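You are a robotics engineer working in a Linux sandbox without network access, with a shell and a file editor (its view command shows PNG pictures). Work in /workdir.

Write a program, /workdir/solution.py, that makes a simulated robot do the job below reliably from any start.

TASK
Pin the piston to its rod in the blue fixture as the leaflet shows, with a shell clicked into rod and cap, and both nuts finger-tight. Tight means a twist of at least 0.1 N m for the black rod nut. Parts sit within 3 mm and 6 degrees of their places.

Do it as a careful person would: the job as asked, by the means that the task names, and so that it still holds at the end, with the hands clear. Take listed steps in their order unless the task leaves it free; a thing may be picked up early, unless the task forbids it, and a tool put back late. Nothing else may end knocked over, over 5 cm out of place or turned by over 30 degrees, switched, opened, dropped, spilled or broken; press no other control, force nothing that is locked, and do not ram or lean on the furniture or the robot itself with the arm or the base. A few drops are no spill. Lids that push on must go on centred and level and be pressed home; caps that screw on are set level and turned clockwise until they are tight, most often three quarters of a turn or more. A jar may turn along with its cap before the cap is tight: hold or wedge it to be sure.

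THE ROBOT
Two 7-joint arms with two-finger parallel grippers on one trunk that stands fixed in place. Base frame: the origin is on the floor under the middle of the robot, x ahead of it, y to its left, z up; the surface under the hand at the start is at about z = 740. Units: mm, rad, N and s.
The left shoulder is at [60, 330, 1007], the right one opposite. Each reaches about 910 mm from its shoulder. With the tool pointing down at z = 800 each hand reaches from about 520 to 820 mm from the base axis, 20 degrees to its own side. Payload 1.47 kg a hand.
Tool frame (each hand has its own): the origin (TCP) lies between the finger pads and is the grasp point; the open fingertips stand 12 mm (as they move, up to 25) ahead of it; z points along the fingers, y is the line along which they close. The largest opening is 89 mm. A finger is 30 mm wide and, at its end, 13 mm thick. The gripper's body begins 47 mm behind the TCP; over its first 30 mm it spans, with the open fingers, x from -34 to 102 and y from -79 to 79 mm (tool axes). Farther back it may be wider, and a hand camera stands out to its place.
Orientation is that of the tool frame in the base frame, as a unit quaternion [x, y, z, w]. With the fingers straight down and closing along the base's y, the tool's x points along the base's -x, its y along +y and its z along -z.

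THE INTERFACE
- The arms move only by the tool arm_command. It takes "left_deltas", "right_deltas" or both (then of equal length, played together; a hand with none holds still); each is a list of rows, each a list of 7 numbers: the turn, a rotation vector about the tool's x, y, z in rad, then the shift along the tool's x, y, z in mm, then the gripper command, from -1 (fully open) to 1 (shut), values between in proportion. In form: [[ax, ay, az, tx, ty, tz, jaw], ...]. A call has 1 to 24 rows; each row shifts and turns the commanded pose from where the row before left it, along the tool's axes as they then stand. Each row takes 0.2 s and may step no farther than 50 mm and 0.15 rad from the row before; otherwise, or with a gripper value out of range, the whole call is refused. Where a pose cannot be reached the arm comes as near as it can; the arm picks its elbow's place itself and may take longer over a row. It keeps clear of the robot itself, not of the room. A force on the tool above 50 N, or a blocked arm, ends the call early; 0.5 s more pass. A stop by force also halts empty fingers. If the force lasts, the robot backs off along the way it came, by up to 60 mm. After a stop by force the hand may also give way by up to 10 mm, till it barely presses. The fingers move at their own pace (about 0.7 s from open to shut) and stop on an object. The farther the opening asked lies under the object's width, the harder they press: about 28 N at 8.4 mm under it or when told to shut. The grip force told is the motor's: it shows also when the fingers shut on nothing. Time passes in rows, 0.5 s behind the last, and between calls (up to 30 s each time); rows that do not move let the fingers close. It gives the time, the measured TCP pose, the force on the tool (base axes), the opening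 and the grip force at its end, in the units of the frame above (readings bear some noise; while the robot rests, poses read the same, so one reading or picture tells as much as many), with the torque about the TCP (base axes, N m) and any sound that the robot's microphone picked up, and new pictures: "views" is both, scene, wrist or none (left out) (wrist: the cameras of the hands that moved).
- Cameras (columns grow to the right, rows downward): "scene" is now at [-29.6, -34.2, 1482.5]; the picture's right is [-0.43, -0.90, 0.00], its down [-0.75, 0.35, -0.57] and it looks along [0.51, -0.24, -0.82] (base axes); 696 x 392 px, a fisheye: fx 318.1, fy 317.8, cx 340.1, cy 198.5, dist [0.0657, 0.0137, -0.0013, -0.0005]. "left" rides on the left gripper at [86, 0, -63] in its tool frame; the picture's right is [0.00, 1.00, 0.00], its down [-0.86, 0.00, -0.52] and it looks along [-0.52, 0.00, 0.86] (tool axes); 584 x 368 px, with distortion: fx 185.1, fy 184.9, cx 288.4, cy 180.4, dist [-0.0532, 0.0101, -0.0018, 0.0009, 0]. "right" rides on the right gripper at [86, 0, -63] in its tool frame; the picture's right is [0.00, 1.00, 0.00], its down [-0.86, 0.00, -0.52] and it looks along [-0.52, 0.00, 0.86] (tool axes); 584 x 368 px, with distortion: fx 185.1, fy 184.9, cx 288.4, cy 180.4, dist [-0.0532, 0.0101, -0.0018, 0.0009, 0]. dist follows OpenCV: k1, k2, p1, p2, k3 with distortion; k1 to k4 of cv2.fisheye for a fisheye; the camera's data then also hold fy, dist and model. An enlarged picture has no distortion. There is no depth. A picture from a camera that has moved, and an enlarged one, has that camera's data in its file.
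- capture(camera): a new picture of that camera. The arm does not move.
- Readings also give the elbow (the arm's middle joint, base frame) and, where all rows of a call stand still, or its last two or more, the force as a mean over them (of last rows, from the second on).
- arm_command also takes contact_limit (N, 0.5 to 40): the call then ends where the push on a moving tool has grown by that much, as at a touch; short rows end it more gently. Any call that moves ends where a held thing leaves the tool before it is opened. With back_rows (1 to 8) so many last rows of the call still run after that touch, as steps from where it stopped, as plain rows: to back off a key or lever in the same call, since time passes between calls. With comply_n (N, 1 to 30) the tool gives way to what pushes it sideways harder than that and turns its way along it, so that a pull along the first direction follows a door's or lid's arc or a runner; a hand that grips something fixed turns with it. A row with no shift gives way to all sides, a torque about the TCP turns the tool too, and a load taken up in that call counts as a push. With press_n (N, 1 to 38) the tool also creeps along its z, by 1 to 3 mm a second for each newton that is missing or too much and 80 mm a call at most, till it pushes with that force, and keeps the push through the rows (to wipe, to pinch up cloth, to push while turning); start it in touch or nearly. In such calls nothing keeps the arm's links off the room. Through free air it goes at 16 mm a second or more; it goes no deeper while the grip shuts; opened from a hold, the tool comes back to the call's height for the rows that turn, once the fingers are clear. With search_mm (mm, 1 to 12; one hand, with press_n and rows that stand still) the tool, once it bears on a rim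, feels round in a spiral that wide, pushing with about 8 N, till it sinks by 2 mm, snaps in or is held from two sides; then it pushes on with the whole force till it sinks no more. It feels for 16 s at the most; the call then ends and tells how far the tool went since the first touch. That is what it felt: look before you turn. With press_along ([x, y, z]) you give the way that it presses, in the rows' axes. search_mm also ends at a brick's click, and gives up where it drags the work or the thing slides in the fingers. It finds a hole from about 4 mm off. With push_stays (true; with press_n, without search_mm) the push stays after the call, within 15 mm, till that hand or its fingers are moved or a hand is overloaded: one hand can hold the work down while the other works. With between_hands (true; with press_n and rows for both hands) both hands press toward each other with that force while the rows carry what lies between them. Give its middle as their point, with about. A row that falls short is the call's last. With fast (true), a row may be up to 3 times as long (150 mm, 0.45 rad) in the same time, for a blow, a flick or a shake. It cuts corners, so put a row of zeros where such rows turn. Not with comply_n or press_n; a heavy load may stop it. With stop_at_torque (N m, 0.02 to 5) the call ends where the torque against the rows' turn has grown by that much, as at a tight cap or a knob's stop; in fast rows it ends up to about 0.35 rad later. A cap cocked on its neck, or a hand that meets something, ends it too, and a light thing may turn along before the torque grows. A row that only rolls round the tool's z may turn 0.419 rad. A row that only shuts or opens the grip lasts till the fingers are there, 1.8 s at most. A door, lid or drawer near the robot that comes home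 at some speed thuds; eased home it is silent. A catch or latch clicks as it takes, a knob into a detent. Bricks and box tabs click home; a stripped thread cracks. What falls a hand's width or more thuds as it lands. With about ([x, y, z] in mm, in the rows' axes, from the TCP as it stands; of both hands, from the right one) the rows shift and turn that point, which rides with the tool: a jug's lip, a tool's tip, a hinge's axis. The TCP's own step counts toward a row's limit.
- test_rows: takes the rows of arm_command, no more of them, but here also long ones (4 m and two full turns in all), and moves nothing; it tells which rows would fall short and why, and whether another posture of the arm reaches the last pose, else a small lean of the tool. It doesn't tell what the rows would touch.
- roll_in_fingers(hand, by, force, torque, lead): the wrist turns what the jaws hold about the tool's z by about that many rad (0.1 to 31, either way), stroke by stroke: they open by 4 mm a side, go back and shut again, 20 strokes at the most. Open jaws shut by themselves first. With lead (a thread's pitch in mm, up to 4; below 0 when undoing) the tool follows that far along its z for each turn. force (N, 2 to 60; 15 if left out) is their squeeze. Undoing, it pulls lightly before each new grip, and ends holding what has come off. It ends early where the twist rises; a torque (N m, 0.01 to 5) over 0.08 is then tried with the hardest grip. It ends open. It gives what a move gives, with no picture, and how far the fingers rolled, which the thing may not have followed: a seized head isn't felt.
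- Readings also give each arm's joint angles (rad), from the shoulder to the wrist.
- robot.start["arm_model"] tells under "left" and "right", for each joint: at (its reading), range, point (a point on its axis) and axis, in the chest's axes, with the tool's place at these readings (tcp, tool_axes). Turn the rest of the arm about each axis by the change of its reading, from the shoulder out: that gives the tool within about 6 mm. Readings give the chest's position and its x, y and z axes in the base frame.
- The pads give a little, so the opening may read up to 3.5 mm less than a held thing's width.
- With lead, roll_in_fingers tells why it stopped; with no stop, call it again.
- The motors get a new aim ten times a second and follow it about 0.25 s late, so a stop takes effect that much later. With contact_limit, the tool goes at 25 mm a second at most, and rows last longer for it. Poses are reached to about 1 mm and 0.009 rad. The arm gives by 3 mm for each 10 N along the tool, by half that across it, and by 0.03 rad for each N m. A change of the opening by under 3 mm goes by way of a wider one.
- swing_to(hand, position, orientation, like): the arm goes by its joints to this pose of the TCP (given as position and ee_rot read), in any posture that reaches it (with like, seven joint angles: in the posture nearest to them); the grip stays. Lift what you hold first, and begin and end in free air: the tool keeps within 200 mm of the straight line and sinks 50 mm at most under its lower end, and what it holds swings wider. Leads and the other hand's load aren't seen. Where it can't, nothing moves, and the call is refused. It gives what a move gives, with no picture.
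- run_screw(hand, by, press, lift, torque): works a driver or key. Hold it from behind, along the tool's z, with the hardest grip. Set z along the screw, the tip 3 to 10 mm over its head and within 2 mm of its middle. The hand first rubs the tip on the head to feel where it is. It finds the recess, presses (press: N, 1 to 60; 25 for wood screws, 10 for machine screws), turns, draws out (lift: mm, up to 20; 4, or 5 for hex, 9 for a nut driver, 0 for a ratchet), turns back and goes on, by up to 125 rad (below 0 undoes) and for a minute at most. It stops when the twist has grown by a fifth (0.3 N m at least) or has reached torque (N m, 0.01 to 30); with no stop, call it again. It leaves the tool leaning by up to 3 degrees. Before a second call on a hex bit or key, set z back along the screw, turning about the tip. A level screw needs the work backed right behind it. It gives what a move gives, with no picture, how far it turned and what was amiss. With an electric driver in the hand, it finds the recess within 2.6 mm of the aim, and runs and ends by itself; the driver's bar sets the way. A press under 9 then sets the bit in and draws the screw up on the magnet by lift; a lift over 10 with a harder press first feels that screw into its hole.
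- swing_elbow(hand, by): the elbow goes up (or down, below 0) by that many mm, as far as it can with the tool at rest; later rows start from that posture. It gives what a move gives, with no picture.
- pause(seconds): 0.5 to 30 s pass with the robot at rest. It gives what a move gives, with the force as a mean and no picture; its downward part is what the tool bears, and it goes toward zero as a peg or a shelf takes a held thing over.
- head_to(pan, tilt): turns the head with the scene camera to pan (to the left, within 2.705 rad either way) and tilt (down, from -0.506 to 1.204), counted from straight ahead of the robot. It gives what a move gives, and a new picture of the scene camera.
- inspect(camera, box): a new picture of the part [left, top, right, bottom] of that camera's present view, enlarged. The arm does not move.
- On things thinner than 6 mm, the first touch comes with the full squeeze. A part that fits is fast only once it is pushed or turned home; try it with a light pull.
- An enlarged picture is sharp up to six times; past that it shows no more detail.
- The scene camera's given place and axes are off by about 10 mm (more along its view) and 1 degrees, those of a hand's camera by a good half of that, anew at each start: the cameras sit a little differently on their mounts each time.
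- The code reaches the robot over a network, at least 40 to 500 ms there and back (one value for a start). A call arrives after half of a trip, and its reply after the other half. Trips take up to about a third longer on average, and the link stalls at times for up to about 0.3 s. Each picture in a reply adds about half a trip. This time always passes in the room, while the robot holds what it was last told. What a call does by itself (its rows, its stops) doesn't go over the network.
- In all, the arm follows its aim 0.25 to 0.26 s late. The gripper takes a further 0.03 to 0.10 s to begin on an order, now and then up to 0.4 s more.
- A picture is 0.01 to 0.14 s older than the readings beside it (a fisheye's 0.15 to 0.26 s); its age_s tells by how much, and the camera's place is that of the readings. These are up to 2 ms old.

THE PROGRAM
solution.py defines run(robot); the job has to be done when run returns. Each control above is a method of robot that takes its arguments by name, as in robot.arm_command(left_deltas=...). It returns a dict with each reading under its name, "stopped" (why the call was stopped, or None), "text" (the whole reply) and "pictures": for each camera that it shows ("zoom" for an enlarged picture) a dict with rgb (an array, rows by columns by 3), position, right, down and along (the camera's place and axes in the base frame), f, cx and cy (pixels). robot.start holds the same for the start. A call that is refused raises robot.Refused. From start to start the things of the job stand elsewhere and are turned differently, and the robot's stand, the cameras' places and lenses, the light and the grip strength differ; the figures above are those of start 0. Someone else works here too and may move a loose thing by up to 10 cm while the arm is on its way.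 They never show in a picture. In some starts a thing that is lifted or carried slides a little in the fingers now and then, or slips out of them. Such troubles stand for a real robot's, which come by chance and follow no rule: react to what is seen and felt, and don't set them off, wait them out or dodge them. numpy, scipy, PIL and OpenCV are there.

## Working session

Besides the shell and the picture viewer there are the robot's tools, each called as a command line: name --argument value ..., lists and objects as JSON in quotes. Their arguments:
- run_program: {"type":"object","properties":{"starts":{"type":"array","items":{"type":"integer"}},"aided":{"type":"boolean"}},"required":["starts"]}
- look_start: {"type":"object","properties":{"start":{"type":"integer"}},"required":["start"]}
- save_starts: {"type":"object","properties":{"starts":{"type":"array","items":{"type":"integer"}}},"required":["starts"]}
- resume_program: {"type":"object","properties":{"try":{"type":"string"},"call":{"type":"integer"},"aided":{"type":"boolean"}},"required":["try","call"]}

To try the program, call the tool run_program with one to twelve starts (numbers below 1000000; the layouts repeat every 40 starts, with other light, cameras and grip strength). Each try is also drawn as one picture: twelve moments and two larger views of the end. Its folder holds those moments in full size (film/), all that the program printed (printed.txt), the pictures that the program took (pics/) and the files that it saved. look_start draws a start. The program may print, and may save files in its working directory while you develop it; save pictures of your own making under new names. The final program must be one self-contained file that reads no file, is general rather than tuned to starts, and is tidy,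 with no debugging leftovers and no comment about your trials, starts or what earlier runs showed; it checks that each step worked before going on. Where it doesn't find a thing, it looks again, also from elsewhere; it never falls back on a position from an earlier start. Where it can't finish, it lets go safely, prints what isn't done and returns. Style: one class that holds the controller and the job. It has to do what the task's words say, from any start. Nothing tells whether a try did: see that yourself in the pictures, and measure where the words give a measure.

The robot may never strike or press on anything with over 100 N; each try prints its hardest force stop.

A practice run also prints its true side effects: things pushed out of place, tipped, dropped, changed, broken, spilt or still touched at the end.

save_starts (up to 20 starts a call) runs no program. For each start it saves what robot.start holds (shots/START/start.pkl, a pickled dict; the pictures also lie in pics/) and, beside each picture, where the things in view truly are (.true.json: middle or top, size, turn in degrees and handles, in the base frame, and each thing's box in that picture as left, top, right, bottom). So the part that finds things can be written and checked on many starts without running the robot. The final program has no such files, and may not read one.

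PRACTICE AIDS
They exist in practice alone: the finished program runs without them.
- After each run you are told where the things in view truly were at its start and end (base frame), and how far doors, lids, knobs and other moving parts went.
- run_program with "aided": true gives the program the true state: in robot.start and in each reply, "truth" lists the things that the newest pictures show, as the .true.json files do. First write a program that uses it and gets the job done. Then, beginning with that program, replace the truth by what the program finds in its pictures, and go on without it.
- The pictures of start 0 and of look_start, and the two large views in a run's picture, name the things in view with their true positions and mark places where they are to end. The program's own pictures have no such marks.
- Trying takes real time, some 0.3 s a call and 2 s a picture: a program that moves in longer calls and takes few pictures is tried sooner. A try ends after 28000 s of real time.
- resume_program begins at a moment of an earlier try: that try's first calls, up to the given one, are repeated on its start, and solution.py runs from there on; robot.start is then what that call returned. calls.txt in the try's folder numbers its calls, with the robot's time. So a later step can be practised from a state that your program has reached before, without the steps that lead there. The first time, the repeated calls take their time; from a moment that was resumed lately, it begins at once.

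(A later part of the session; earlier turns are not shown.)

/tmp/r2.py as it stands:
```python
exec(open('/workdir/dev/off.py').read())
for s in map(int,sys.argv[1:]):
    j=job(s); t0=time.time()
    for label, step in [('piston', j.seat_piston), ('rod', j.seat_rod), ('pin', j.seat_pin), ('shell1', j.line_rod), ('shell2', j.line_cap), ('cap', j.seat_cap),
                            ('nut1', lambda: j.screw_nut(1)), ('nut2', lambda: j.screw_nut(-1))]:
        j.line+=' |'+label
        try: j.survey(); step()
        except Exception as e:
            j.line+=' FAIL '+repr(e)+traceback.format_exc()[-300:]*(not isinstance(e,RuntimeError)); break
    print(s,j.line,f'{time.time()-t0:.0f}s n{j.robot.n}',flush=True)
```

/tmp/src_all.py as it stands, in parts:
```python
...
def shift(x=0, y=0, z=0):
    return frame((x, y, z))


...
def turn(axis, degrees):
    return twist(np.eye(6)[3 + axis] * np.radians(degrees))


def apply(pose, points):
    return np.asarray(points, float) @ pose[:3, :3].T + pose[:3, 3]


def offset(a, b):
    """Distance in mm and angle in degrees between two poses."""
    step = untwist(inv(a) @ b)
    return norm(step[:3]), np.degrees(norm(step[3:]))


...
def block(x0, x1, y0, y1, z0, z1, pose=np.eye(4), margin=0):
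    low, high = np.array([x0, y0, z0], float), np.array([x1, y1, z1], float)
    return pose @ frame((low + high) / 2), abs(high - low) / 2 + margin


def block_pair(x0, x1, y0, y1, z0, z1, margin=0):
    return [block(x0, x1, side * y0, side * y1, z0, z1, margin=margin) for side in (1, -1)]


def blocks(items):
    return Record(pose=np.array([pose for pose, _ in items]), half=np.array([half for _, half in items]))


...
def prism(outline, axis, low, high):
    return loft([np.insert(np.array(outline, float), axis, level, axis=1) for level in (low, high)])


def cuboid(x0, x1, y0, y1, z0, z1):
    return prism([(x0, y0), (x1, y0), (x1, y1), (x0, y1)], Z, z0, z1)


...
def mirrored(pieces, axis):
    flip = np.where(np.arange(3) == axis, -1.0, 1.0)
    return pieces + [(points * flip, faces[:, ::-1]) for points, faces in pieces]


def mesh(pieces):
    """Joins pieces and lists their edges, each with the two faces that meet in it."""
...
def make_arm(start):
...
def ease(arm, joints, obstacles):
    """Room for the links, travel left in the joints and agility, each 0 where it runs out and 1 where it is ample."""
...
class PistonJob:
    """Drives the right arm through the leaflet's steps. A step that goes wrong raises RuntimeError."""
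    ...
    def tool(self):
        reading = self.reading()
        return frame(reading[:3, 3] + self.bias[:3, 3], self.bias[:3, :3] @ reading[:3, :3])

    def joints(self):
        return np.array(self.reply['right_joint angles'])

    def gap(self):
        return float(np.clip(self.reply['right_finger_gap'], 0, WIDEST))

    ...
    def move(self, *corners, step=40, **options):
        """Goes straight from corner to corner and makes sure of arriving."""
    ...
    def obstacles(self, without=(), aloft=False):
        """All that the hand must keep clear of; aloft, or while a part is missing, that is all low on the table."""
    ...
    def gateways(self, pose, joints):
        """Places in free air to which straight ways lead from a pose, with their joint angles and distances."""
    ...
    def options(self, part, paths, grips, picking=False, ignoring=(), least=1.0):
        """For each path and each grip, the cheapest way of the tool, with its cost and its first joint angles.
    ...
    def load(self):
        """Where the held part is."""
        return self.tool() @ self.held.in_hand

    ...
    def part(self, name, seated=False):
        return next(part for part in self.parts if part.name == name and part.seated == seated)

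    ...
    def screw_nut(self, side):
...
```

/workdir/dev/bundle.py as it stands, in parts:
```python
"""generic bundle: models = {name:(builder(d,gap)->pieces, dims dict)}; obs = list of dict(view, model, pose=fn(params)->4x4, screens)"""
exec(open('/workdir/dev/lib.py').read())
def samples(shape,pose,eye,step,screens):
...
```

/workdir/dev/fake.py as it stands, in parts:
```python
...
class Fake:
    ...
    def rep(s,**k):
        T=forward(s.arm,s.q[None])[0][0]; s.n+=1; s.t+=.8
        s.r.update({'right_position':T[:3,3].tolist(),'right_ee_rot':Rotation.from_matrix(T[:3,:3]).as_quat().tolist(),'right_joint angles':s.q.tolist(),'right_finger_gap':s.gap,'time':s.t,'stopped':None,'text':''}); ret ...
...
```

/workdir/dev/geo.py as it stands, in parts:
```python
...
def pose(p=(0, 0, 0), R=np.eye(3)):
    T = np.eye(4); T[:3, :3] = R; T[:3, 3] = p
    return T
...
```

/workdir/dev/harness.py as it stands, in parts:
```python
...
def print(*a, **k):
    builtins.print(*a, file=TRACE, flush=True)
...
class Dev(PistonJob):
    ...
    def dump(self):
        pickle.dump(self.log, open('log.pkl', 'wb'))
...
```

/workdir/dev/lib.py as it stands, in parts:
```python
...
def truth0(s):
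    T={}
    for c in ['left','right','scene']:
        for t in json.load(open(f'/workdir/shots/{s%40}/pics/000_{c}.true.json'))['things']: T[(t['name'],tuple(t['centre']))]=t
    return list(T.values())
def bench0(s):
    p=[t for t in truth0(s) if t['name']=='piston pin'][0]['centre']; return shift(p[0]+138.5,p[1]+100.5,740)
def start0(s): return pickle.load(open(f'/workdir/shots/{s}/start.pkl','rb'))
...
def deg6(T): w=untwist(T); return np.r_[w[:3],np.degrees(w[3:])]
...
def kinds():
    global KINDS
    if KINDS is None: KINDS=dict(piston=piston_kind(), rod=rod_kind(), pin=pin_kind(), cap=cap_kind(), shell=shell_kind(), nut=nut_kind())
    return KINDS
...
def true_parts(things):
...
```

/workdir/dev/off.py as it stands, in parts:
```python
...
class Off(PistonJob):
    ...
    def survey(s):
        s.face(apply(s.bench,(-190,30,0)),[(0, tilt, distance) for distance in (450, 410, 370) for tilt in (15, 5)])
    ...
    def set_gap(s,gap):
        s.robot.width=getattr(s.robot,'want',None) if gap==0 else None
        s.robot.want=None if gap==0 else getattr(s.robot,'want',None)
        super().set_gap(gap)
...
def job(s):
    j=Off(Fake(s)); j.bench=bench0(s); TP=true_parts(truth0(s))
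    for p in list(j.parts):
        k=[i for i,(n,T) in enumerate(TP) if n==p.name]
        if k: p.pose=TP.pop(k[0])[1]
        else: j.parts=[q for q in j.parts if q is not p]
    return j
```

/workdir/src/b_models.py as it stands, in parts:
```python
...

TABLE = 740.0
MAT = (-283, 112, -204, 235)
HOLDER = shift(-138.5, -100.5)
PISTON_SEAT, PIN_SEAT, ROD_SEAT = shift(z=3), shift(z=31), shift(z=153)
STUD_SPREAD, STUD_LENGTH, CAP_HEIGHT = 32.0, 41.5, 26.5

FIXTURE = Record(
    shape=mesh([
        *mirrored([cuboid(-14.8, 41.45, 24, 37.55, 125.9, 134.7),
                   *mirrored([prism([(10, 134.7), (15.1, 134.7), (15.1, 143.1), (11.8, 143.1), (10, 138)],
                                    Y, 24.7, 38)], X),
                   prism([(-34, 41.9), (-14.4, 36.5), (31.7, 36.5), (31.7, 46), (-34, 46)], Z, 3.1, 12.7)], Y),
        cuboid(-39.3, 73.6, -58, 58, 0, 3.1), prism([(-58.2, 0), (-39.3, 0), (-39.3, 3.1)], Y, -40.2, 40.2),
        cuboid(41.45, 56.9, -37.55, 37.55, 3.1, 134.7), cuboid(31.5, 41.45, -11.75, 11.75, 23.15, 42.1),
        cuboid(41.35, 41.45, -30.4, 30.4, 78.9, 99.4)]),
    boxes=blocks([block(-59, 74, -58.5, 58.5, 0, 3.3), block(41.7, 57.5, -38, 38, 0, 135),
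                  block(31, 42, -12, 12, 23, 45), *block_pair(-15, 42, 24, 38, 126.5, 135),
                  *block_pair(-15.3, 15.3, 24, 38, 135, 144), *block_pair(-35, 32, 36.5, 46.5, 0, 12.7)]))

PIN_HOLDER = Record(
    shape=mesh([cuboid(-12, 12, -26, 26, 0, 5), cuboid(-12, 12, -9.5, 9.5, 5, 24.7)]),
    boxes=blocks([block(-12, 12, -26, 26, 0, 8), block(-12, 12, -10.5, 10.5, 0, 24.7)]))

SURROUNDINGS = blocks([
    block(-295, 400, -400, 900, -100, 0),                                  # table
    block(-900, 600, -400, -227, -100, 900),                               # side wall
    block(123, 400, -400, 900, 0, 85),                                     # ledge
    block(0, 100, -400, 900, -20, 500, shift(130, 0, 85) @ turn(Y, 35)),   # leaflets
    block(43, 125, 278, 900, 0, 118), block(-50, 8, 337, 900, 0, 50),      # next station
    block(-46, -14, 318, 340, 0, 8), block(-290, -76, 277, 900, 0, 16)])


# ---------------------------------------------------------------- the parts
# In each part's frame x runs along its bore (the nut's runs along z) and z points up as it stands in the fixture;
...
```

```bash
cd /workdir && ls runs runs/016_start3 runs/016_start3/film; grep -v 'inspect\|survey\|snapshot' runs/016_start3/trace.txt | sed 's/  */ /g' | awk '/>>|contact_l|press|glide|heard|REFUS/' | cut -c1-220 | head -150
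```

```text
runs:
003_start1
004_start0
005_start0
006_start0
007_start17
008_start0
008_start11
008_start20
008_start30
009_start10
009_start12
009_start14
009_start18
009_start22
009_start25
009_start32
009_start35
009_start37
009_start38
010_start17
010_start20
010_start3
011_start17
012_start17
012_start20
012_start3
013_start17
014_start17
015_start0
015_start17
015_start20
015_start3
016_start0
016_start20
016_start3
017_start3

runs/016_start3:
calls.txt
film
film.png
log.pkl
pics
printed.txt
solution.py
state_cap.pkl
state_pin.pkl
state_piston.pkl
state_rod.pkl
state_shell1.pkl
state_shell2.pkl
trace.txt

runs/016_start3/film:
00_0s.png
01_23s.png
02_58s.png
03_84s.png
04_105s.png
05_126s.png
06_153s.png
07_185s.png
08_225s.png
09_284s.png
10_335s.png
11_392s.png
>> plan piston cost 4.9 skirts t50a-38U -> t50a0U 0.6s
>> see piston share 0.79 n822 change [-0.42 0.07 -0.62 -0.01 0.01 0.02] at [-141.19 -1.42 -0.77 -0.03 0.21 141.9 ] [([-140.6, -0.9, 25.0], 52.0, 0)]
 glide err [ 0.56 0.96 0.49 0.01 -0.05 -0.01]
 [32] t70 arm_c n7 {'contact_limit': 5} at [-146.74 1.41 37.79] F[-0.2 -0.2 -0.1] M[ 0. 0.02 -0.03] gap 88.4 
 [33] t71 arm_c n3 {'contact_limit': 5} at [-144.64 1. 36.79] F[ 0. 0.5 -0.2] M[-0.01 0.02 0.01] gap 88.4 
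>> hand piston share 0.74 n715 change [-0.88 -0.57 0.22 0.02 0.01 0.13] at [-73.91 1.6 44.39 -0.11 0.39 0.04] [([-72.6, 1.9, 71.0], 90.0, 0)]
 glide err [ 1.05 -0.2 0.62 -0.26 0.24 0.1 ]
 [42] t84 arm_c n8 {'contact_limit': 12} at [-9.84 0.06 41.76] F[-0.1 -0.1 -2.4] M[ 0. -0.01 0. ] gap 71.5 
 [43] t86 arm_c n6 {'contact_limit': 3} at [-10.54 -0.34 40.56] F[-0.6 0.5 -2.7] M[-0.01 -0.01 0.01] gap 71.5 stopped in row 6 : TOUCH; the commanded pose now lies on the row's line, as far along as the tool got
 [44] t89 arm_c n13 {'contact_limit': 8} at [-2.54 0.55 40.86] F[-0.7 0. -3.1] M[0. 0.04 0. ] gap 71.5 stopped in row 13 : TOUCH; the commanded pose now lies on the row's line, as far along as the tool got
>> piston at stop [1.56 0.75 2.8 0.15 0.28 0.04]
>> see piston share 0.83 n819 change [ 0.63 -0.46 -0.01 -0.14 -0.08 -0.37] at [ 2.19 0.29 2.78 0.01 0.21 -0.33] [([2.4, 0.8, 29.0], 90.0, 0)]
>> plan rod cost 6.6 ends t15a152U -> t75a0D 0.6s
>> see rod share 0.87 n492 change [-0.15 0.47 -0.42 -0.01 -0.01 -0.11] at [ 15.65 166.46 9.03 111.67 -27.91 111.52] [([-25.2, 188.9, 10.0], -118.0, 90)]
 glide err [-0.25 0.32 -0.46 0.24 0.3 -0.21]
 [59] t111 arm_c n7 {'contact_limit': 5} at [ 10.9 167.96 23.54] F[0. 0.5 0. ] M[-0.02 -0.03 0. ] gap 87.4 
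 [60] t113 arm_c n3 {'contact_limit': 5} at [ 10.11 170.16 20.54] F[-0.1 -0.6 -0.7] M[ 0.01 -0.02 -0.01] gap 87.4 
>> hand rod share 0.78 n392 change [ 3.03 -0.47 1.37 -0.35 -2.76 0.67] at [-49.46 -0.39 202.75 0.4 -2.68 0.34] [([-44.6, -0.1, 158.0], -90.0, 4)]
 glide err [-0.77 0.69 -0.31 -0.32 -0.06 -0.21]
 [72] t136 arm_c n24 {'contact_limit': 5} at [-12.51 0.7 173.49] F[-1.5 0.4 -5.6] M[-0.02 0.21 -0.03] gap 79.9 stopped in row 8 : TOUCH; the commanded pose now lies on the row's line, as far along as the tool got
>> rod down [ -0.36 0.67 177.27 -0.23 0.1 -0.14]
>> see rod share 0.40 n499 change [-1.36 -0.67 0.14 -0.26 -0.02 0.5 ] at [ -1.72 0. 177.41 -0.49 0.07 0.36] [([2.4, 0.8, 107.0], -90.0, 0)]
>> plan pin cost 5.9 end t15a-180D -> t15a0D 0.5s
>> see pin share 0.96 n312 change [ 1.5 -0.21 -0.3 -0.01 -0.01 -0.03] at [-136.85 -99.8 27.01 0.54 0.06 179.9 ] [([-137.7, -100.0, 27.0], -90.0, 90)]
 glide err [1.14 0.41 0.36 0.21 0.24 0.27]
 [88] t158 arm_c n7 {'contact_limit': 5} at [-98.45 -99.33 45.39] F[0.5 0.1 0. ] M[ 0. -0.03 -0.02] gap 28.9 
 [89] t160 arm_c n3 {'contact_limit': 5} at [ -96.95 -100.33 41.79] F[ 1.4 -0.7 -0.5] M[ 0.01 0.03 -0.01] gap 28.9 
>> hand pin share 0.88 n303 change [ 0.53 -0.15 -0.38 0.16 0.52 1.25] at [-86.01 -1.39 50.2 0.18 0.44 -1.4 ] [([-83.6, -1.0, 49.0], 88.0, 93)]
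 glide err [-0.4 -0.18 1.01 -0.35 -0.15 0.03]
 [102] t185 arm_c n24 {'contact_limit': 8} at [-69.38 0.8 46.36] F[ 0.4 -0.2 -0.5] M[-0.01 -0.01 -0.04] gap 17.9 
 [103] t187 arm_c n4 {'contact_limit': 8} at [-63.38 0.69 46.16] F[ 0.2 0.3 -0.6] M[0. 0. 0.] gap 17.9 
>> pin in [-23.14 1.06 31.47 -0.13 0.19 0.06]
 glide err [-0.16 -0. -0.09 0.46 -0.11 -0.05]
 [109] t199 arm_c n24 {'contact_limit': 15} at [-49.28 0.37 47.96] F[-1.7 0.3 0.3] M[0. 0.02 0. ] gap 0.0 
 [110] t200 arm_c n4 {'contact_limit': 15} at [-48.28 -0.03 48.06] F[-13.7 0.5 3.8] M[0.05 0.15 0. ] gap 0.0 
>> pin pushed [ 0.93 -0.03 31.32 0.1 0.78 -0.03]
>> plan shell cost 1.5 edges t0a84U -> t1a90U 0.2s
>> see shell share 1.00 n278 change [-0.63 0.85 -0.24 0.02 -0.05 0.47] at [-216.6 49.09 21.31 0.15 0.2 -5.26] [([-217.3, 166.2, 10.0], -108.0, 0), ([-216.5, 49.2, 10.0], -95.0, 0)]
 glide err [ 0.24 0.15 0.22 -0.11 -0.01 -0.03]
 [132] t235 arm_c n7 {'contact_limit': 5} at [-216.33 50.23 28.57] F[-0.5 0.3 0.8] M[0. 0.01 0.02] gap 27.7 
 [133] t236 arm_c n3 {'contact_limit': 5} at [-216.83 49.33 26.67] F[-0.1 -0.2 -0.8] M[-0.02 0. 0. ] gap 27.7 
>> hand shell share 1.00 n178 change [-0.78 -0.16 1.48 -0.26 -0.01 -0.29] at [ -2.4 -1.46 246.34 -0.1 0.16 0.68] [([-217.3, 166.2, 10.0], -108.0, 0), ([-1.6, -1.2, 237.0], -89.0, 0)]
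 glide err [ 1.32 0.5 0.23 -0.1 0.25 -0.09]
 [141] t249 arm_c n13 {'contact_limit': 3} at [ -2.57 0.99 182.53] F[ 0.6 0.2 -1. ] M[-0.02 -0.02 0.01] gap 16.7 
>> shell down [ -2.47 0.14 176.44 -0.19 -0.08 0.27]
 [145] t256 arm_c n15 {'contact_limit': 4} at [ -2.57 2.09 182.33] F[ 0.5 -0.5 0.7] M[ 0. -0.03 0.03] gap 0.0 
>> shell touched [ -2.43 1.82 158.26 126.72 126.88 -0.32]
 [146] t260 arm_c n15 {'press_n': 25, 'press_along': [0.010961136276277188, -0.00580613156375204, 0.9999230682046482]} at [ -0.17 0.78 163.83] F[-8.1 -1.9 25.3] M[0.05 0.26 0.06] gap 0.0 
>> shell pressed [ 0.24 0.52 139.77 126.58 126.37 0.4 ]
>> see shell share 0.78 n116 change [ 0.96 2.11 0.83 2.3 2.4 -3.08] at [ -0.76 2.11 178.24 1.81 2.48 -2.7 ] [([-217.3, 166.2, 10.0], -108.0, 0), ([-2.6, 0.8, 143.0], -90.0, 1)]
>> plan shell cost 9.4 t0a-19U -> LAY[-140. -5. 21.69 0. -0. 59.91] 1.2s
>> see shell share 1.00 n365 change [-0.19 0.4 -0.64 -0.07 -0.13 0.88] at [-217.09 165.98 20.86 0.04 0.21 -18.05] [([-217.3, 166.2, 10.0], -108.0, 0), ([-2.6, 0.8, 143.0], -90.0, 1)]
 glide err [-1.02 -0.52 -0.5 0.22 -0.01 -0.27]
 [166] t290 arm_c n7 {'contact_limit': 5} at [-217.33 165.9 36.31] F[ 0.5 -0.6 0.4] M[0. 0. 0.01] gap 53.7 
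 [167] t291 arm_c n2 {'contact_limit': 5} at [-216.03 167.2 35.01] F[-0.5 0.2 -0.8] M[-0.01 0.01 0.02] gap 53.7 
>> hand shell share 0.96 n307 change [-1.79 0.45 0.62 0.17 1.19 -0.42] at [-139.31 -3.31 61.33 -0.95 0.89 60.2 ] [([-138.6, -4.0, 51.0], 150.0, 2), ([-2.6, 0.8, 143.0], -90.0, 1)]
 glide err [ 0.37 0.1 -0.63 -0.24 0.18 0.39]
 [175] t305 arm_c n9 {'contact_limit': 2} at [-140.89 -6.53 35.21] F[0.4 0.7 0.6] M[0.03 0.01 0. ] gap 43.0 stopped in row 9 : TOUCH; the commanded pose now lies on the row's line, as far along as the tool got
>> plan shell cost 1.1 edges t0a-30U -> t1a82U 0.2s
>> see shell share 0.99 n277 change [ 0.27 -0.23 -0.66 -0.14 -0.24 0.06] at [-138.48 -5.32 20.99 -0.29 -0.13 59.74] [([-138.6, -4.9, 10.0], 150.0, 0), ([-2.6, 0.8, 143.0], -90.0, 1)]
 glide err [ 0.06 0.39 -0.29 0.12 -0.19 0.02]
 [189] t323 arm_c n7 {'contact_limit': 5} at [-138.18 -4.5 29.04] F[ 0.1 -0.8 -0.4] M[-0.01 -0.01 0. ] gap 27.7 
 [190] t324 arm_c n3 {'contact_limit': 5} at [-139.78 -4.8 25.44] F[ 0. 0.7 -0.4] M[-0.01 -0.01 -0.01] gap 27.7 
>> hand shell share 1.00 n171 change [-0.69 -0.32 0.81 -0.02 -0.05 -0.1 ] at [-157.28 110.31 97.58 0.83 0.55 172.12] [([-156.4, 110.1, 88.0], -98.0, 1), ([-2.6, 0.8, 143.0], -90.0, 1)]
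 glide err [ 0.27 0.45 0.91 0.03 0.01 -0.02]
 [198] t339 arm_c n13 {'contact_limit': 3} at [-157.21 110.93 37.78] F[ 0.1 0.2 -0.3] M[ 0.02 -0.02 0.02] gap 16.8 stopped in row 12 : TOUCH; the commanded pose now lies on the row's line, as far along as the tool got
>> shell down [-157.08 111.41 32.18 0.83 0.55 171.96]
 [202] t346 arm_c n15 {'contact_limit': 4} at [-156.41 111.03 40.98] F[0.1 0.7 0.3] M[-0.02 -0.03 -0.01] gap 0.2 heard: snap | stopped in row 15 : TOUCH; the commanded pose now lies on the row's line, as far along as the
>> shell touched [-156.66 110.93 16.91 -135.88 -117.72 0.96]
 [203] t350 arm_c n15 {'press_n': 25, 'press_along': [0.005741457924701929, 0.009861258276322957, 0.9999348935036257]} at [-155.21 111.33 39.68] F[-8. -3.5 24. ] M[0. 0.21 0.06] gap 0.2 
>> shell pressed [-155.36 111.25 15.61 -135.8 -117.99 0.6 ]
>> see shell share 1.00 n228 change [ 0.55 0.7 0.33 0.82 -0.52 -0.08] at [-156.81 111.59 28.5 0.12 -0.69 171.91] [([-156.4, 112.1, 18.0], -98.0, 0), ([-2.6, 0.8, 143.0], -90.0, 1)]
>> plan cap cost 14.7 t59a-8U -> LAY[-154.98 69.48 10. -69.21 69.32 69.21] 3.9s
>> see cap share 0.88 n582 change [-0.37 0.71 -0.12 -0.02 -0.2 -0.37] at [-157.07 111.53 27.83 0.64 0.74 171.69] [([-156.4, 112.1, 14.0], -98.0, 0)]
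 glide err [ 0.42 0.71 -0.07 -0.1 0.34 -0.28]
 [224] t386 arm_c n7 {'contact_limit': 5} at [-172.89 113.51 26.42] F[ 0. 0. -0.4] M[-0.03 -0.04 0.02] gap 88.7 
 [225] t387 arm_c n3 {'contact_limit': 5} at [-170.59 113.61 24.92] F[-0.6 -0.5 0.2] M[-0.01 -0.01 -0.02] gap 88.7 
 REFUSED swing_to swing_to was refused: it found no way there; nothing moved
```

View /workdir/start0/pics/000_scene.png

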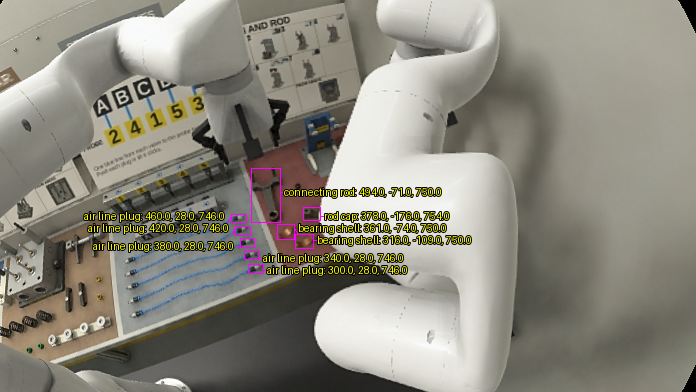

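```bash
cd /workdir && python3 - <<'E'
import re
p='src/b_models.py'; s=open(p).read()
a=s.index("TABLE = 740.0"); b=s.index("# ---------------------------------------------------------------- the parts")
new='''TABLE = 740.0
MAT = (-285, 110, -204, 235)
HOLDER = shift(-140, -100.5)
PISTON_SEAT, PIN_SEAT, ROD_SEAT = shift(0.6, 0, 3), shift(1.7, 0, 31), shift(z=153)
STUD_SPREAD, STUD_LENGTH, CAP_HEIGHT = 32.0, 41.5, 26.5

FIXTURE = Record(
    shape=mesh([
        *mirrored([cuboid(-16.7, 39.6, 24.05, 37.55, 126.05, 134.9),
                   *mirrored([prism([(10.6, 134.9), (17.1, 134.9), (17.1, 143.05), (13.3, 143.05), (10.6, 139.4)],
                                    Y, 24.9, 38)], X),
                   prism([(-35.85, 41.9), (-16.15, 36.5), (29.9, 36.5), (29.9, 46.1), (-35.85, 46.1)], Z, 3.05, 12.8)], Y),
        cuboid(-41.1, 71.85, -58.05, 58.05, 0, 3.05), prism([(-60, 0), (-41.1, 0), (-41.1, 3.05)], Y, -40.2, 40.2),
        cuboid(39.6, 55.05, -37.55, 37.55, 3.05, 134.9), cuboid(29.7, 39.6, -11.75, 11.75, 23.15, 42.2),
        cuboid(39.5, 39.6, -30.3, 30.3, 79, 99.55)]),
    boxes=blocks([block(-60.5, 72.5, -58.5, 58.5, 0, 3.3), block(39.7, 55.5, -38, 38, 0, 135),
                  block(29.5, 40, -12, 12, 23, 45), *block_pair(-17, 40, 24, 38, 126, 135),
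                  *block_pair(-17.3, 17.3, 24, 38, 135, 143.5), *block_pair(-36.5, 30, 36.5, 46.5, 0, 12.8)]))

PIN_HOLDER = Record(
    shape=mesh([cuboid(-12, 12, -26, 26, 0, 5), cuboid(-12, 12, -9.5, 9.5, 5, 24.7)]),
    boxes=blocks([block(-12, 12, -26, 26, 0, 8), block(-12, 12, -10.5, 10.5, 0, 24.7)]))

SURROUNDINGS = blocks([
    block(-297, 400, -400, 900, -100, 0),                                  # table
    block(-900, 600, -400, -227, -100, 900),                               # side wall
    block(121, 400, -400, 900, 0, 85),                                     # ledge
    block(0, 100, -400, 900, -20, 500, shift(128, 0, 85) @ turn(Y, 35)),   # leaflets
    block(41, 125, 278, 900, 0, 118), block(-52, 6, 337, 900, 0, 50),      # next station
    block(-48, -16, 318, 340, 0, 8), block(-292, -78, 277, 900, 0, 16)])


'''
open(p,'w').write(s[:a]+new+s[b:])
p='dev/lib.py'; s=open(p).read(); open(p,'w').write(s.replace('p[0]+138.5','p[0]+140'))
E
time python3 /tmp/r2.py 0 17 3; ls pics | head -30
```

```text
0  |piston 8sk:t40a-169U>t40a0U |rod d0 d2 7en:t15a174U>t75a0D |pin 6en:t20a180D>t20a-0D D0 D0 D0 D2 |shell1 d1 1ed:t0a108U>t0a-90U |shell2 2ed:t0a90U>t0a71U |cap 17:t10a161D>L 14:t60a-120U>L 7:t30a120D>t60a-0U |nut1 6fl:t0a-145U>t0a-0U D2 |nut2 3fl:t0a-2U>t0a-0U 32s n229
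17  |piston 4sk:t50a-78U>t50a0U D1 |rod 4en:t5a-178D>t85a-0U D2 |pin d2 5en:t20a180D>t20a-0D D2 |shell1 1ed:t0a110U>t0a90U |shell2 2ed:t0a99U>t0a71U |cap 12:t70a-19D>L 4:t0a120U>t90a-0D D2 |nut1 d2 12fl:t0a-136U>t0a84U FAIL RuntimeError('no clear way leads there') 20s n173
3  |piston 5sk:t50a-38U>t50a0U d2 |rod 7en:t15a152U>t75a0D D0 D2 |pin 5en:t20a180D>t20a-0D D0 D0 D2 |shell1 1ed:t0a72U>t0a-90U |shell2 2ed:t0a85U>t0a82U |cap 14:t0a-8U>L 11:t60a-90U>L D1 5:t30a-60D>t60a-0U |nut1 4fl:t0a22U>t0a-0U |nut2 3fl:t0a-28U>t0a-0U 29s n210
m1.png
real	1m26.043s
user	1m21.373s
sys	0m4.583s
```

```bash
cd /workdir && tail -30 runs/016_start0/trace.txt | cut -c1-250; tail -12 runs/016_start20/trace.txt | cut -c1-400; grep -n "thud\|left the tool" runs/01[2-5]*/trace.txt | cut -c1-260
```

```text
  [32] t72 arm_c n2  at [-180.73  -24.26   69.81] F[-0.7  0.5 -0.7] M[-0.07  0.04  0.04] gap 88.7  
  [33] t73 arm_c n1  at [-182.94  -25.55   66.11] F[-0.2  0.8 -0.1] M[0.05 0.02 0.  ] gap 88.4  
  [34] t74 arm_c n1  at [-186.24  -26.55   63.41] F[ 0.6  0.  -0.3] M[ 0.    0.02 -0.01] gap 88.4  
   glide err [-0.39 -0.59 -0.39  0.03 -0.4   0.04]
  [35] t76 arm_c n7 {'contact_limit': 5} at [-206.74  -29.41   39.21] F[-0.2 -0.4 -0.5] M[0.01 0.02 0.01] gap 88.4  
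  [36] t78 arm_c n2 {'contact_limit': 5} at [-208.14  -30.21   38.11] F[0.2 0.6 0.3] M[0.01 0.   0.  ] gap 88.4  
  [37] t79 arm_c n1  at [-207.84  -30.11   38.11] F[0.2 0.  1.3] M[ 0.03 -0.01  0.03] gap 71.6  
  [38] t81 arm_c n3  at [-208.34  -29.71   78.11] F[-0.7  0.3 -3.3] M[-0.03  0.    0.02] gap 71.6  
Traceback (most recent call last):
  File "solution.py", line 1603, in run
    j.snapshot(label); j.survey(); step()
                                   ~~~~^^
  File "solution.py", line 1411, in seat_piston
    self.fetch(piston, [seat @ shift(-75, 0, 42), seat @ shift(-62, 0, 2), seat @ shift(-1, 0, 1.5)])
    ~~~~~~~~~~^^^^^^^^^^^^^^^^^^^^^^^^^^^^^^^^^^^^^^^^^^^^^^^^^^^^^^^^^^^^^^^^^^^^^^^^^^^^^^^^^^^^^^^
  File "solution.py", line 1407, in fetch
    self.carry(paths)
    ~~~~~~~~~~^^^^^^^
  File "solution.py", line 1355, in carry
    self.travel(puts.ways[best, 0, 0], puts.joints[best, 0])
    ~~~~~~~~~~~^^^^^^^^^^^^^^^^^^^^^^^^^^^^^^^^^^^^^^^^^^^^^
  File "solution.py", line 1024, in travel
    out, gateway, postures = self.route(target, joints)
                             ~~~~~~~~~~^^^^^^^^^^^^^^^^
  File "solution.py", line 1020, in route
    raise RuntimeError('no clear way leads there')
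RuntimeError: no clear way leads there

piston RuntimeError('no clear way leads there')
wall 104.45647621154785 cpu 30.019069143
    stopped = self.call('swing_to', hand='right', position=position.tolist(), like=joints.tolist(),
              ~~~~~~~~~^^^^^^^^^^^^^^^^^^^^^^^^^^^^^^^^^^^^^^^^^^^^^^^^^^^^^^^^^^^^^^^^^^^^^^^^^^^^
                        orientation=Rotation.from_matrix(axes).as_quat().tolist())['stopped']
                        ^^^^^^^^^^^^^^^^^^^^^^^^^^^^^^^^^^^^^^^^^^^^^^^^^^^^^^^^^^
  File "solution.py", line 1531, in call
    r = super().call(control, **a)
  File "solution.py", line 878, in call
    raise RuntimeError(f'{control} was refused: {refusal}') from None
RuntimeError: swing_to was refused: it found no way there; nothing moved

pin RuntimeError('swing_to was refused: it found no way there; nothing moved')
wall 183.4675793647766 cpu 33.595010852
runs/012_start17/trace.txt:86:  [69] t127 arm_c n4  at [-16.77 175.58 207.06] F[0.3 0.2 0.2] M[ 0.01 -0.03 -0.03] gap 0.0  stopped in row 4 : the held thing left the tool; the commanded pose is now the measured one
runs/012_start17/trace.txt:105:RuntimeError: a move ended 3 mm short: stopped in row 4 (right hand): the held thing left the tool; the commanded pose is now the measured one
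runs/012_start17/trace.txt:107:rod RuntimeError('a move ended 3 mm short: stopped in row 4 (right hand): the held thing left the tool; the commanded pose is now the measured one')
runs/012_start3/trace.txt:81:  [64] t112 arm_c n3  at [ 11.68 168.14  62.48] F[ 0.4 -0.8  1.4] M[ 0.06 -0.01 -0.02] gap 0.3  stopped in row 1 : the held thing left the tool; the commanded pose is now the measured one
runs/012_start3/trace.txt:100:RuntimeError: a move ended 98 mm short: stopped in row 1 (right hand): the held thing left the tool; the commanded pose is now the measured one
runs/012_start3/trace.txt:102:rod RuntimeError('a move ended 98 mm short: stopped in row 1 (right hand): the held thing left the tool; the commanded pose is now the measured one')
runs/013_start17/trace.txt:40:  [81] t156 arm_c n4  at [-14.08 174.84 208.72] F[-0.1  0.4 -0.2] M[-0.05  0.02  0.01] gap 0.0  stopped in row 4 : the held thing left the tool; the commanded pose is now the measured one
runs/013_start17/trace.txt:47:RuntimeError: a move ended 2 mm short: stopped in row 4 (right hand): the held thing left the tool; the commanded pose is now the measured one
runs/013_start17/trace.txt:49:RuntimeError('a move ended 2 mm short: stopped in row 4 (right hand): the held thing left the tool; the commanded pose is now the measured one')
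runs/014_start17/trace.txt:31:  [76] t138 arm_c n4  at [-12.76 175.41  63.24] F[-0.4  0.1 -0.6] M[ 0.   -0.02  0.02] gap 0.2  heard: thud | stopped in row 4 : the held thing left the tool; the commanded pose is now the measured one
runs/014_start17/trace.txt:38:RuntimeError: a move ended 3 mm short: stopped in row 4 (right hand): the held thing left the tool; the commanded pose is now the measured one
runs/014_start17/trace.txt:40:RuntimeError('a move ended 3 mm short: stopped in row 4 (right hand): the held thing left the tool; the commanded pose is now the measured one')
runs/014_start17/trace.txt:99:  [121] t204 arm_c n3  at [-12.08 174.68 205.77] F[-0.8  0.9 -0.6] M[-0.01  0.    0.02] gap 79.8  heard: thud
runs/015_start17/trace.txt:176:  [138] t223 arm_c n4  at [-53.98 170.79 188.81] F[ 0.4 -0.2 -0.7] M[ 0.01  0.   -0.02] gap 0.1  stopped in row 4 : the held thing left the tool; the commanded pose is now the measured one
runs/015_start17/trace.txt:183:RuntimeError: a move ended 1 mm short: stopped in row 4 (right hand): the held thing left the tool; the commanded pose is now the measured one
```

```bash
cd /workdir && cat > /tmp/r3.py <<'E'
exec(open('/workdir/dev/off.py').read())
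def route(s,target,joints):
    try: return PistonJob.route(s,target,joints)
    except RuntimeError:
        (outs, starts, away), (ins, ends, back) = s.gateways(s.tool(), s.joints()), s.gateways(target, joints)
        print('from',deg6(inv(s.bench)@s.tool()),s.joints(),'to',deg6(inv(s.bench)@target),joints,len(outs),len(ins))
        print(ease(s.arm,np.array([s.joints(),joints]),s.obstacles()).T)
        pickle.dump((s.robot.q,target,joints,[(p.name,p.pose,p.in_hand,p.seated,p is s.held) for p in s.parts],s.gap()),open('/tmp/case.pkl','wb'))
        raise
Off.route=route
s=17
j=job(s)
for label, step in [('piston', j.seat_piston), ('rod', j.seat_rod), ('pin', j.seat_pin), ('shell1', j.line_rod), ('shell2', j.line_cap), ('cap', j.seat_cap),
                            ('nut1', lambda: j.screw_nut(1)), ('nut2', lambda: j.screw_nut(-1))]:
    j.survey(); step()
E
python3 /tmp/r3.py 2>&1 | head -8; python3 - <<'E'
exec(open('/workdir/dev/lib.py').read())
a=make_arm(start0(0)); print(a.limits, a.points, a.axes)
for s in range(40):
    print(s, bench0(s)[:2,3], ' '.join(f"{n[:3]}{apply(inv(bench0(s))@T,kinds()[n].middle)[:2].round().astype(int)}" for n,T in true_parts(truth0(s)) if n!='pin'))
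E
```

```text
from [-130.98   30.    348.95  178.46    0.     23.49] [-0.55 -0.32  0.66  2.02  0.19  1.12  0.05] to [  49.   -113.5    94.33   67.43 -166.89   -0.  ] [ 0.31  0.8  -0.57  1.38  0.45  1.09  2.04] 28 0
[[1.59 2.26 1.78]
 [0.82 1.98 1.37]]
Traceback (most recent call last):
  File "/tmp/r3.py", line 15, in <module>
    j.survey(); step()
                ~~~~^^
  File "/tmp/r3.py", line 14, in <lambda>
[[-3.05  3.05]
 [-2.02  2.06]
 [-3.05  3.05]
 [-0.05  3.16]
 [-3.05  3.05]
 [-1.66  3.11]
 [-3.05  3.05]] [[  60.23 -329.78 1006.9 ]
 [  60.23 -329.78 1006.9 ]
 [ -44.36  -94.82 1147.2 ]
 [  -9.56 -102.3  1185.8 ]
 [ 254.42 -291.8  1318.8 ]
 [ 254.42 -291.8  1318.8 ]
 [ 310.64 -342.98 1221.8 ]] [[ 0.    0.    1.  ]
 [ 0.91  0.41  0.  ]
 [-0.36  0.8   0.48]
 [ 0.66  0.58 -0.48]
 [ 0.72 -0.66  0.19]
 [ 0.67  0.74  0.  ]
 [ 0.    0.   -1.  ]]
0 [ 550.  -270.5] pis[-212  -32] rod[-56 200] cap[-172   94] she[-189  196] she[-234  162] nut[-257   88] nut[-62 112]
1 [ 550.  -270.5] pis[-154   16] rod[-66 200] cap[67 78] she[-204  194] she[-217  120] nut[-64  84] nut[-217 -160]
2 [ 600.  -320.5] pis[-97   6] rod[ -6 148] cap[-176  150] she[-228  216] she[-208    0] nut[-154  240] nut[-245 -160]
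3 [ 600.  -321.5] pis[-143   -2] rod[-28 188] cap[-159  110] she[-220  166] she[-219   48] nut[-270   64] nut[-229  -72]
4 [ 550.  -271.5] pis[-251  -70] rod[ -9 128] cap[-78 224] she[-188  106] she[-208  170] nut[-132   26] nut[-202   42]
5 [ 550.  -271.5] pis[-137  -14] rod[ -7 170] cap[-153  114] she[-257  190] she[-215   54] nut[  14 -122] nut[-137  230]
6 [ 650.  -270.5] pis[-96  32] rod[ 27 174] cap[-154  206] she[-153  124] she[-235  -32] nut[-210  -90] nut[-223 -164]
7 [ 650.  -271.5] pis[-238 -114] rod[-26 182] cap[-136   32] she[-217  240] she[-221   64] nut[-203  142] nut[-85 -72]
8 [ 600.  -321.5] pis[-131   20] rod[ 15 196] cap[-87  94] she[-242  204] she[-214   92] nut[-125 -170] nut[-149  198]
9 [ 650.  -320.5] pis[-122   14] rod[ 30 134] cap[-232 -108] she[-215  226] she[-243   90] nut[-154  206] nut[-46 238]
10 [ 700.  -271.5] pis[-173   62] rod[ 27 162] cap[-181  158] she[-250  162] she[-222  -28] nut[-203 -102] nut[-30 -90]
11 [ 650.  -371.5] pis[-173   10] rod[-22 166] cap[-21 262] she[-271  164] she[-236  160] nut[  -3 -126] nut[-210  112]
12 [ 550.  -271.5] pis[-123 -190] rod[ 15 130] cap[-161  222] she[-254  228] she[-173  -12] nut[-144   62] nut[-190  130]
13 [ 550.  -271.5] pis[-125    6] rod[  3 182] cap[-137  188] she[-230  188] she[-211  110] nut[-153  104] nut[-215  -82]
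14 [ 600.  -421.5] pis[  -3 -184] rod[-49 156] cap[-164    8] she[-211  170] she[-113    6] nut[-191  250] nut[-76  56]
15 [ 650.  -371.5] pis[-139   -2] rod[-51 148] cap[-219 -130] she[-182  178] she[-239   50] nut[-245  104] nut[ -59 -166]
16 [ 550.  -270.5] pis[-235 -140] rod[-30 178] cap[-139   12] she[-172  202] she[-252  -36] nut[ -62 -142] nut[-234   80]
17 [ 650.  -270.5] pis[-138   12] rod[-56 173] cap[-238    2] she[-226  164] she[-218  102] nut[  49 -114] nut[-103 -146]
18 [ 650.  -271.5] pis[-138  -12] rod[  1 158] cap[   4 -116] she[-180  110] she[-253  172] nut[-81  60] nut[-20 264]
19 [ 650.  -371.5] pis[-242 -138] rod[-17 194] cap[-177  226] she[-151  146] she[-264   98] nut[-69  66] nut[-270  174]
20 [ 650.  -271.5] pis[-143   36] rod[ 27 194] cap[-195  168] she[-259  226] she[-234   78] nut[ 15 292] nut[65 74]
21 [ 550.  -270.5] pis[-153  -26] rod[-57 168] cap[-79  88] she[-200   66] she[-257    8] nut[ -71 -118] nut[-245  148]
22 [ 600.  -271.5] pis[-162    2] rod[-96 158] cap[-23 274] she[-275  108] she[-224  114] nut[13 74] nut[-237 -122]
23 [ 650.  -321.5] pis[-205 -164] rod[ -2 152] cap[-152  100] she[-253  230] she[-205   48] nut[-237  170] nut[-264  -96]
24 [ 550.  -270.5] pis[-225 -118] rod[-54 194] cap[-180   70] she[-233  220] she[-128  -48] nut[-99  58] nut[ 75 134]
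25 [ 650.  -271.5] pis[-182  -22] rod[-21 102] cap[ -7 252] she[-172  164] she[-232  180] nut[-177  106] nut[ -16 -132]
26 [ 650.  -271.5] pis[-163    6] rod[  2 200] cap[-200  220] she[-158  210] she[-215  108] nut[-129  160] nut[ -86 -130]
27 [ 650.  -270.5] pis[-129   24] rod[-69 190] cap[  65 -142] she[-229  206] she[-269  136] nut[-209 -110] nut[-107 -178]
28 [ 650.  -271.5] pis[-111   56] rod[ 21 188] cap[-233  -62] she[-112  230] she[-240  118] nut[-111  178] nut[ -66 -168]
29 [ 650.  -321.5] pis[-129   -8] rod[ 13 120] cap[-158  178] she[-238  208] she[-247  122] nut[-184  106] nut[ -24 -140]
30 [ 600.  -421.5] pis[-232 -146] rod[-112  170] cap[-181   14] she[-270  166] she[-240  -18] nut[-251  240] nut[85 84]
31 [ 650.  -321.5] pis[-167  126] rod[  7 112] cap[ 17 214] she[-126   48] she[-222  202] nut[ -83 -138] nut[-273  192]
32 [ 550.  -371.5] pis[-150    4] rod[-18 184] cap[-132 -168] she[-202  184] she[-256  166] nut[-229 -158] nut[-169  124]
33 [ 600.  -321.5] pis[-155    0] rod[-108  158] cap[-228 -128] she[-132  242] she[-255  114] nut[-236   56] nut[ -84 -128]
34 [ 650.  -370.5] pis[-236  -22] rod[ 11 126] cap[  0 226] she[-233  170] she[-180  144] nut[-143  194] nut[-245   74]
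35 [ 650.  -270.5] pis[-86  56] rod[-15 164] cap[-63 240] she[-152  178] she[-162  -30] nut[ -66 -112] nut[-223   74]
36 [ 700.  -271.5] pis[-186    0] rod[ -8 166] cap[-176  220] she[-205   98] she[-153  136] nut[-85 -48]
37 [ 650.  -271.5] pis[-165  -12] rod[ -5 114] cap[-153  110] she[-135  228] she[-240  120] nut[ 59 192] nut[  42 -134]
38 [ 700.  -271.5] pis[-239 -162] rod[-38 172] cap[-248  256] she[-247  160] she[-170  -32] nut[-221  -58] nut[-232    6]
39 [ 600.  -320.5] pis[-132   52] rod[-43 186] cap[-258    0] she[-203  226] she[-231  150] nut[ -19 -144] nut[-201  -40]
```

```bash
cd /workdir && cat > /tmp/r4.py <<'E'
exec(open('/workdir/dev/off.py').read())
L=pickle.load(open('runs/016_start0/log.pkl','rb')); l=L[-1]
j=job(0); j.robot.q=l['q']; j.robot.rep(); j.reply=dict(j.robot.r); print(l['tag'],l['q'],deg6(inv(j.bench)@j.tool()))
p=j.part('piston'); g=min(((offset(inv(p.pose)@j.tool()@shift(z=65),sy@g.pose),g,sy) for g in p.kind.grips for sy in p.kind.symmetry),key=lambda a:a[0][0]+a[0][1]); print(g[0])
p.pose=p.pose@g[2]; g=g[1]
j.move(p.pose@g.pose); j.robot.width=72; PistonJob.set_gap(j,0); j.held,j.grip,p.in_hand=p,g,inv(g.pose); j.move(shift(z=40)@j.tool())
seat=j.bench@PISTON_SEAT; paths=np.array([[seat @ shift(-75, 0, 42), seat @ shift(-62, 0, 2), seat @ shift(-1, 0, 1.5)]])
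puts=j.options(p,paths,[g],least=-1); T,q=puts.ways[0,0,0],puts.joints[0,0]; p.in_hand=inv(T)@paths[0,0]
(outs, starts, away), (ins, ends, back) = j.gateways(j.tool(), j.joints()), j.gateways(T, q)
print(j.joints(),q,len(outs),len(ins),away,back); print(ease(j.arm,np.array([j.joints(),q]),j.obstacles()).T)
for k in range(3):
    t=time.time(); j.line=''
    try: r=j.route(T,q); print(np.array(r[2]))
    except Exception as e: print(e)
    print(j.line,time.time()-t)
E
python3 /tmp/r4.py
```

```text
see piston [ 1.02  0.5  -0.95  2.1   0.27  1.47  2.81] [-167.6   -23.1    88.76   13.07 -139.52    4.93]
(np.float64(1.2978906893106656), np.float64(0.28033611680466497))
[ 1.11  0.39 -1.    2.27  0.22  1.37  2.85] [ 0.44  0.11 -0.13  2.9   0.36 -0.57 -0.05] 14 13 [ 30  80 130 180 230  20  30  30  80 130  30  80 130 180] [ 20  20  20  20  70 120 170 220  20  70 120 170  20]
[[1.04 0.2  1.56]
 [1.17 0.3  0.55]]
[[ 1.18  0.04 -1.23  2.19 -0.13  1.62  2.93]
 [ 0.05 -0.37  0.07  2.89  0.63 -0.09 -0.52]]
 0.8788683414459229
[[ 1.18  0.04 -1.23  2.19 -0.13  1.62  2.93]
 [ 0.05 -0.37  0.07  2.89  0.63 -0.09 -0.52]]
 0.8622210025787354
[[ 1.18  0.04 -1.23  2.19 -0.13  1.62  2.93]
 [ 0.05 -0.37  0.07  2.89  0.63 -0.09 -0.52]]
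 0.8016548156738281
```

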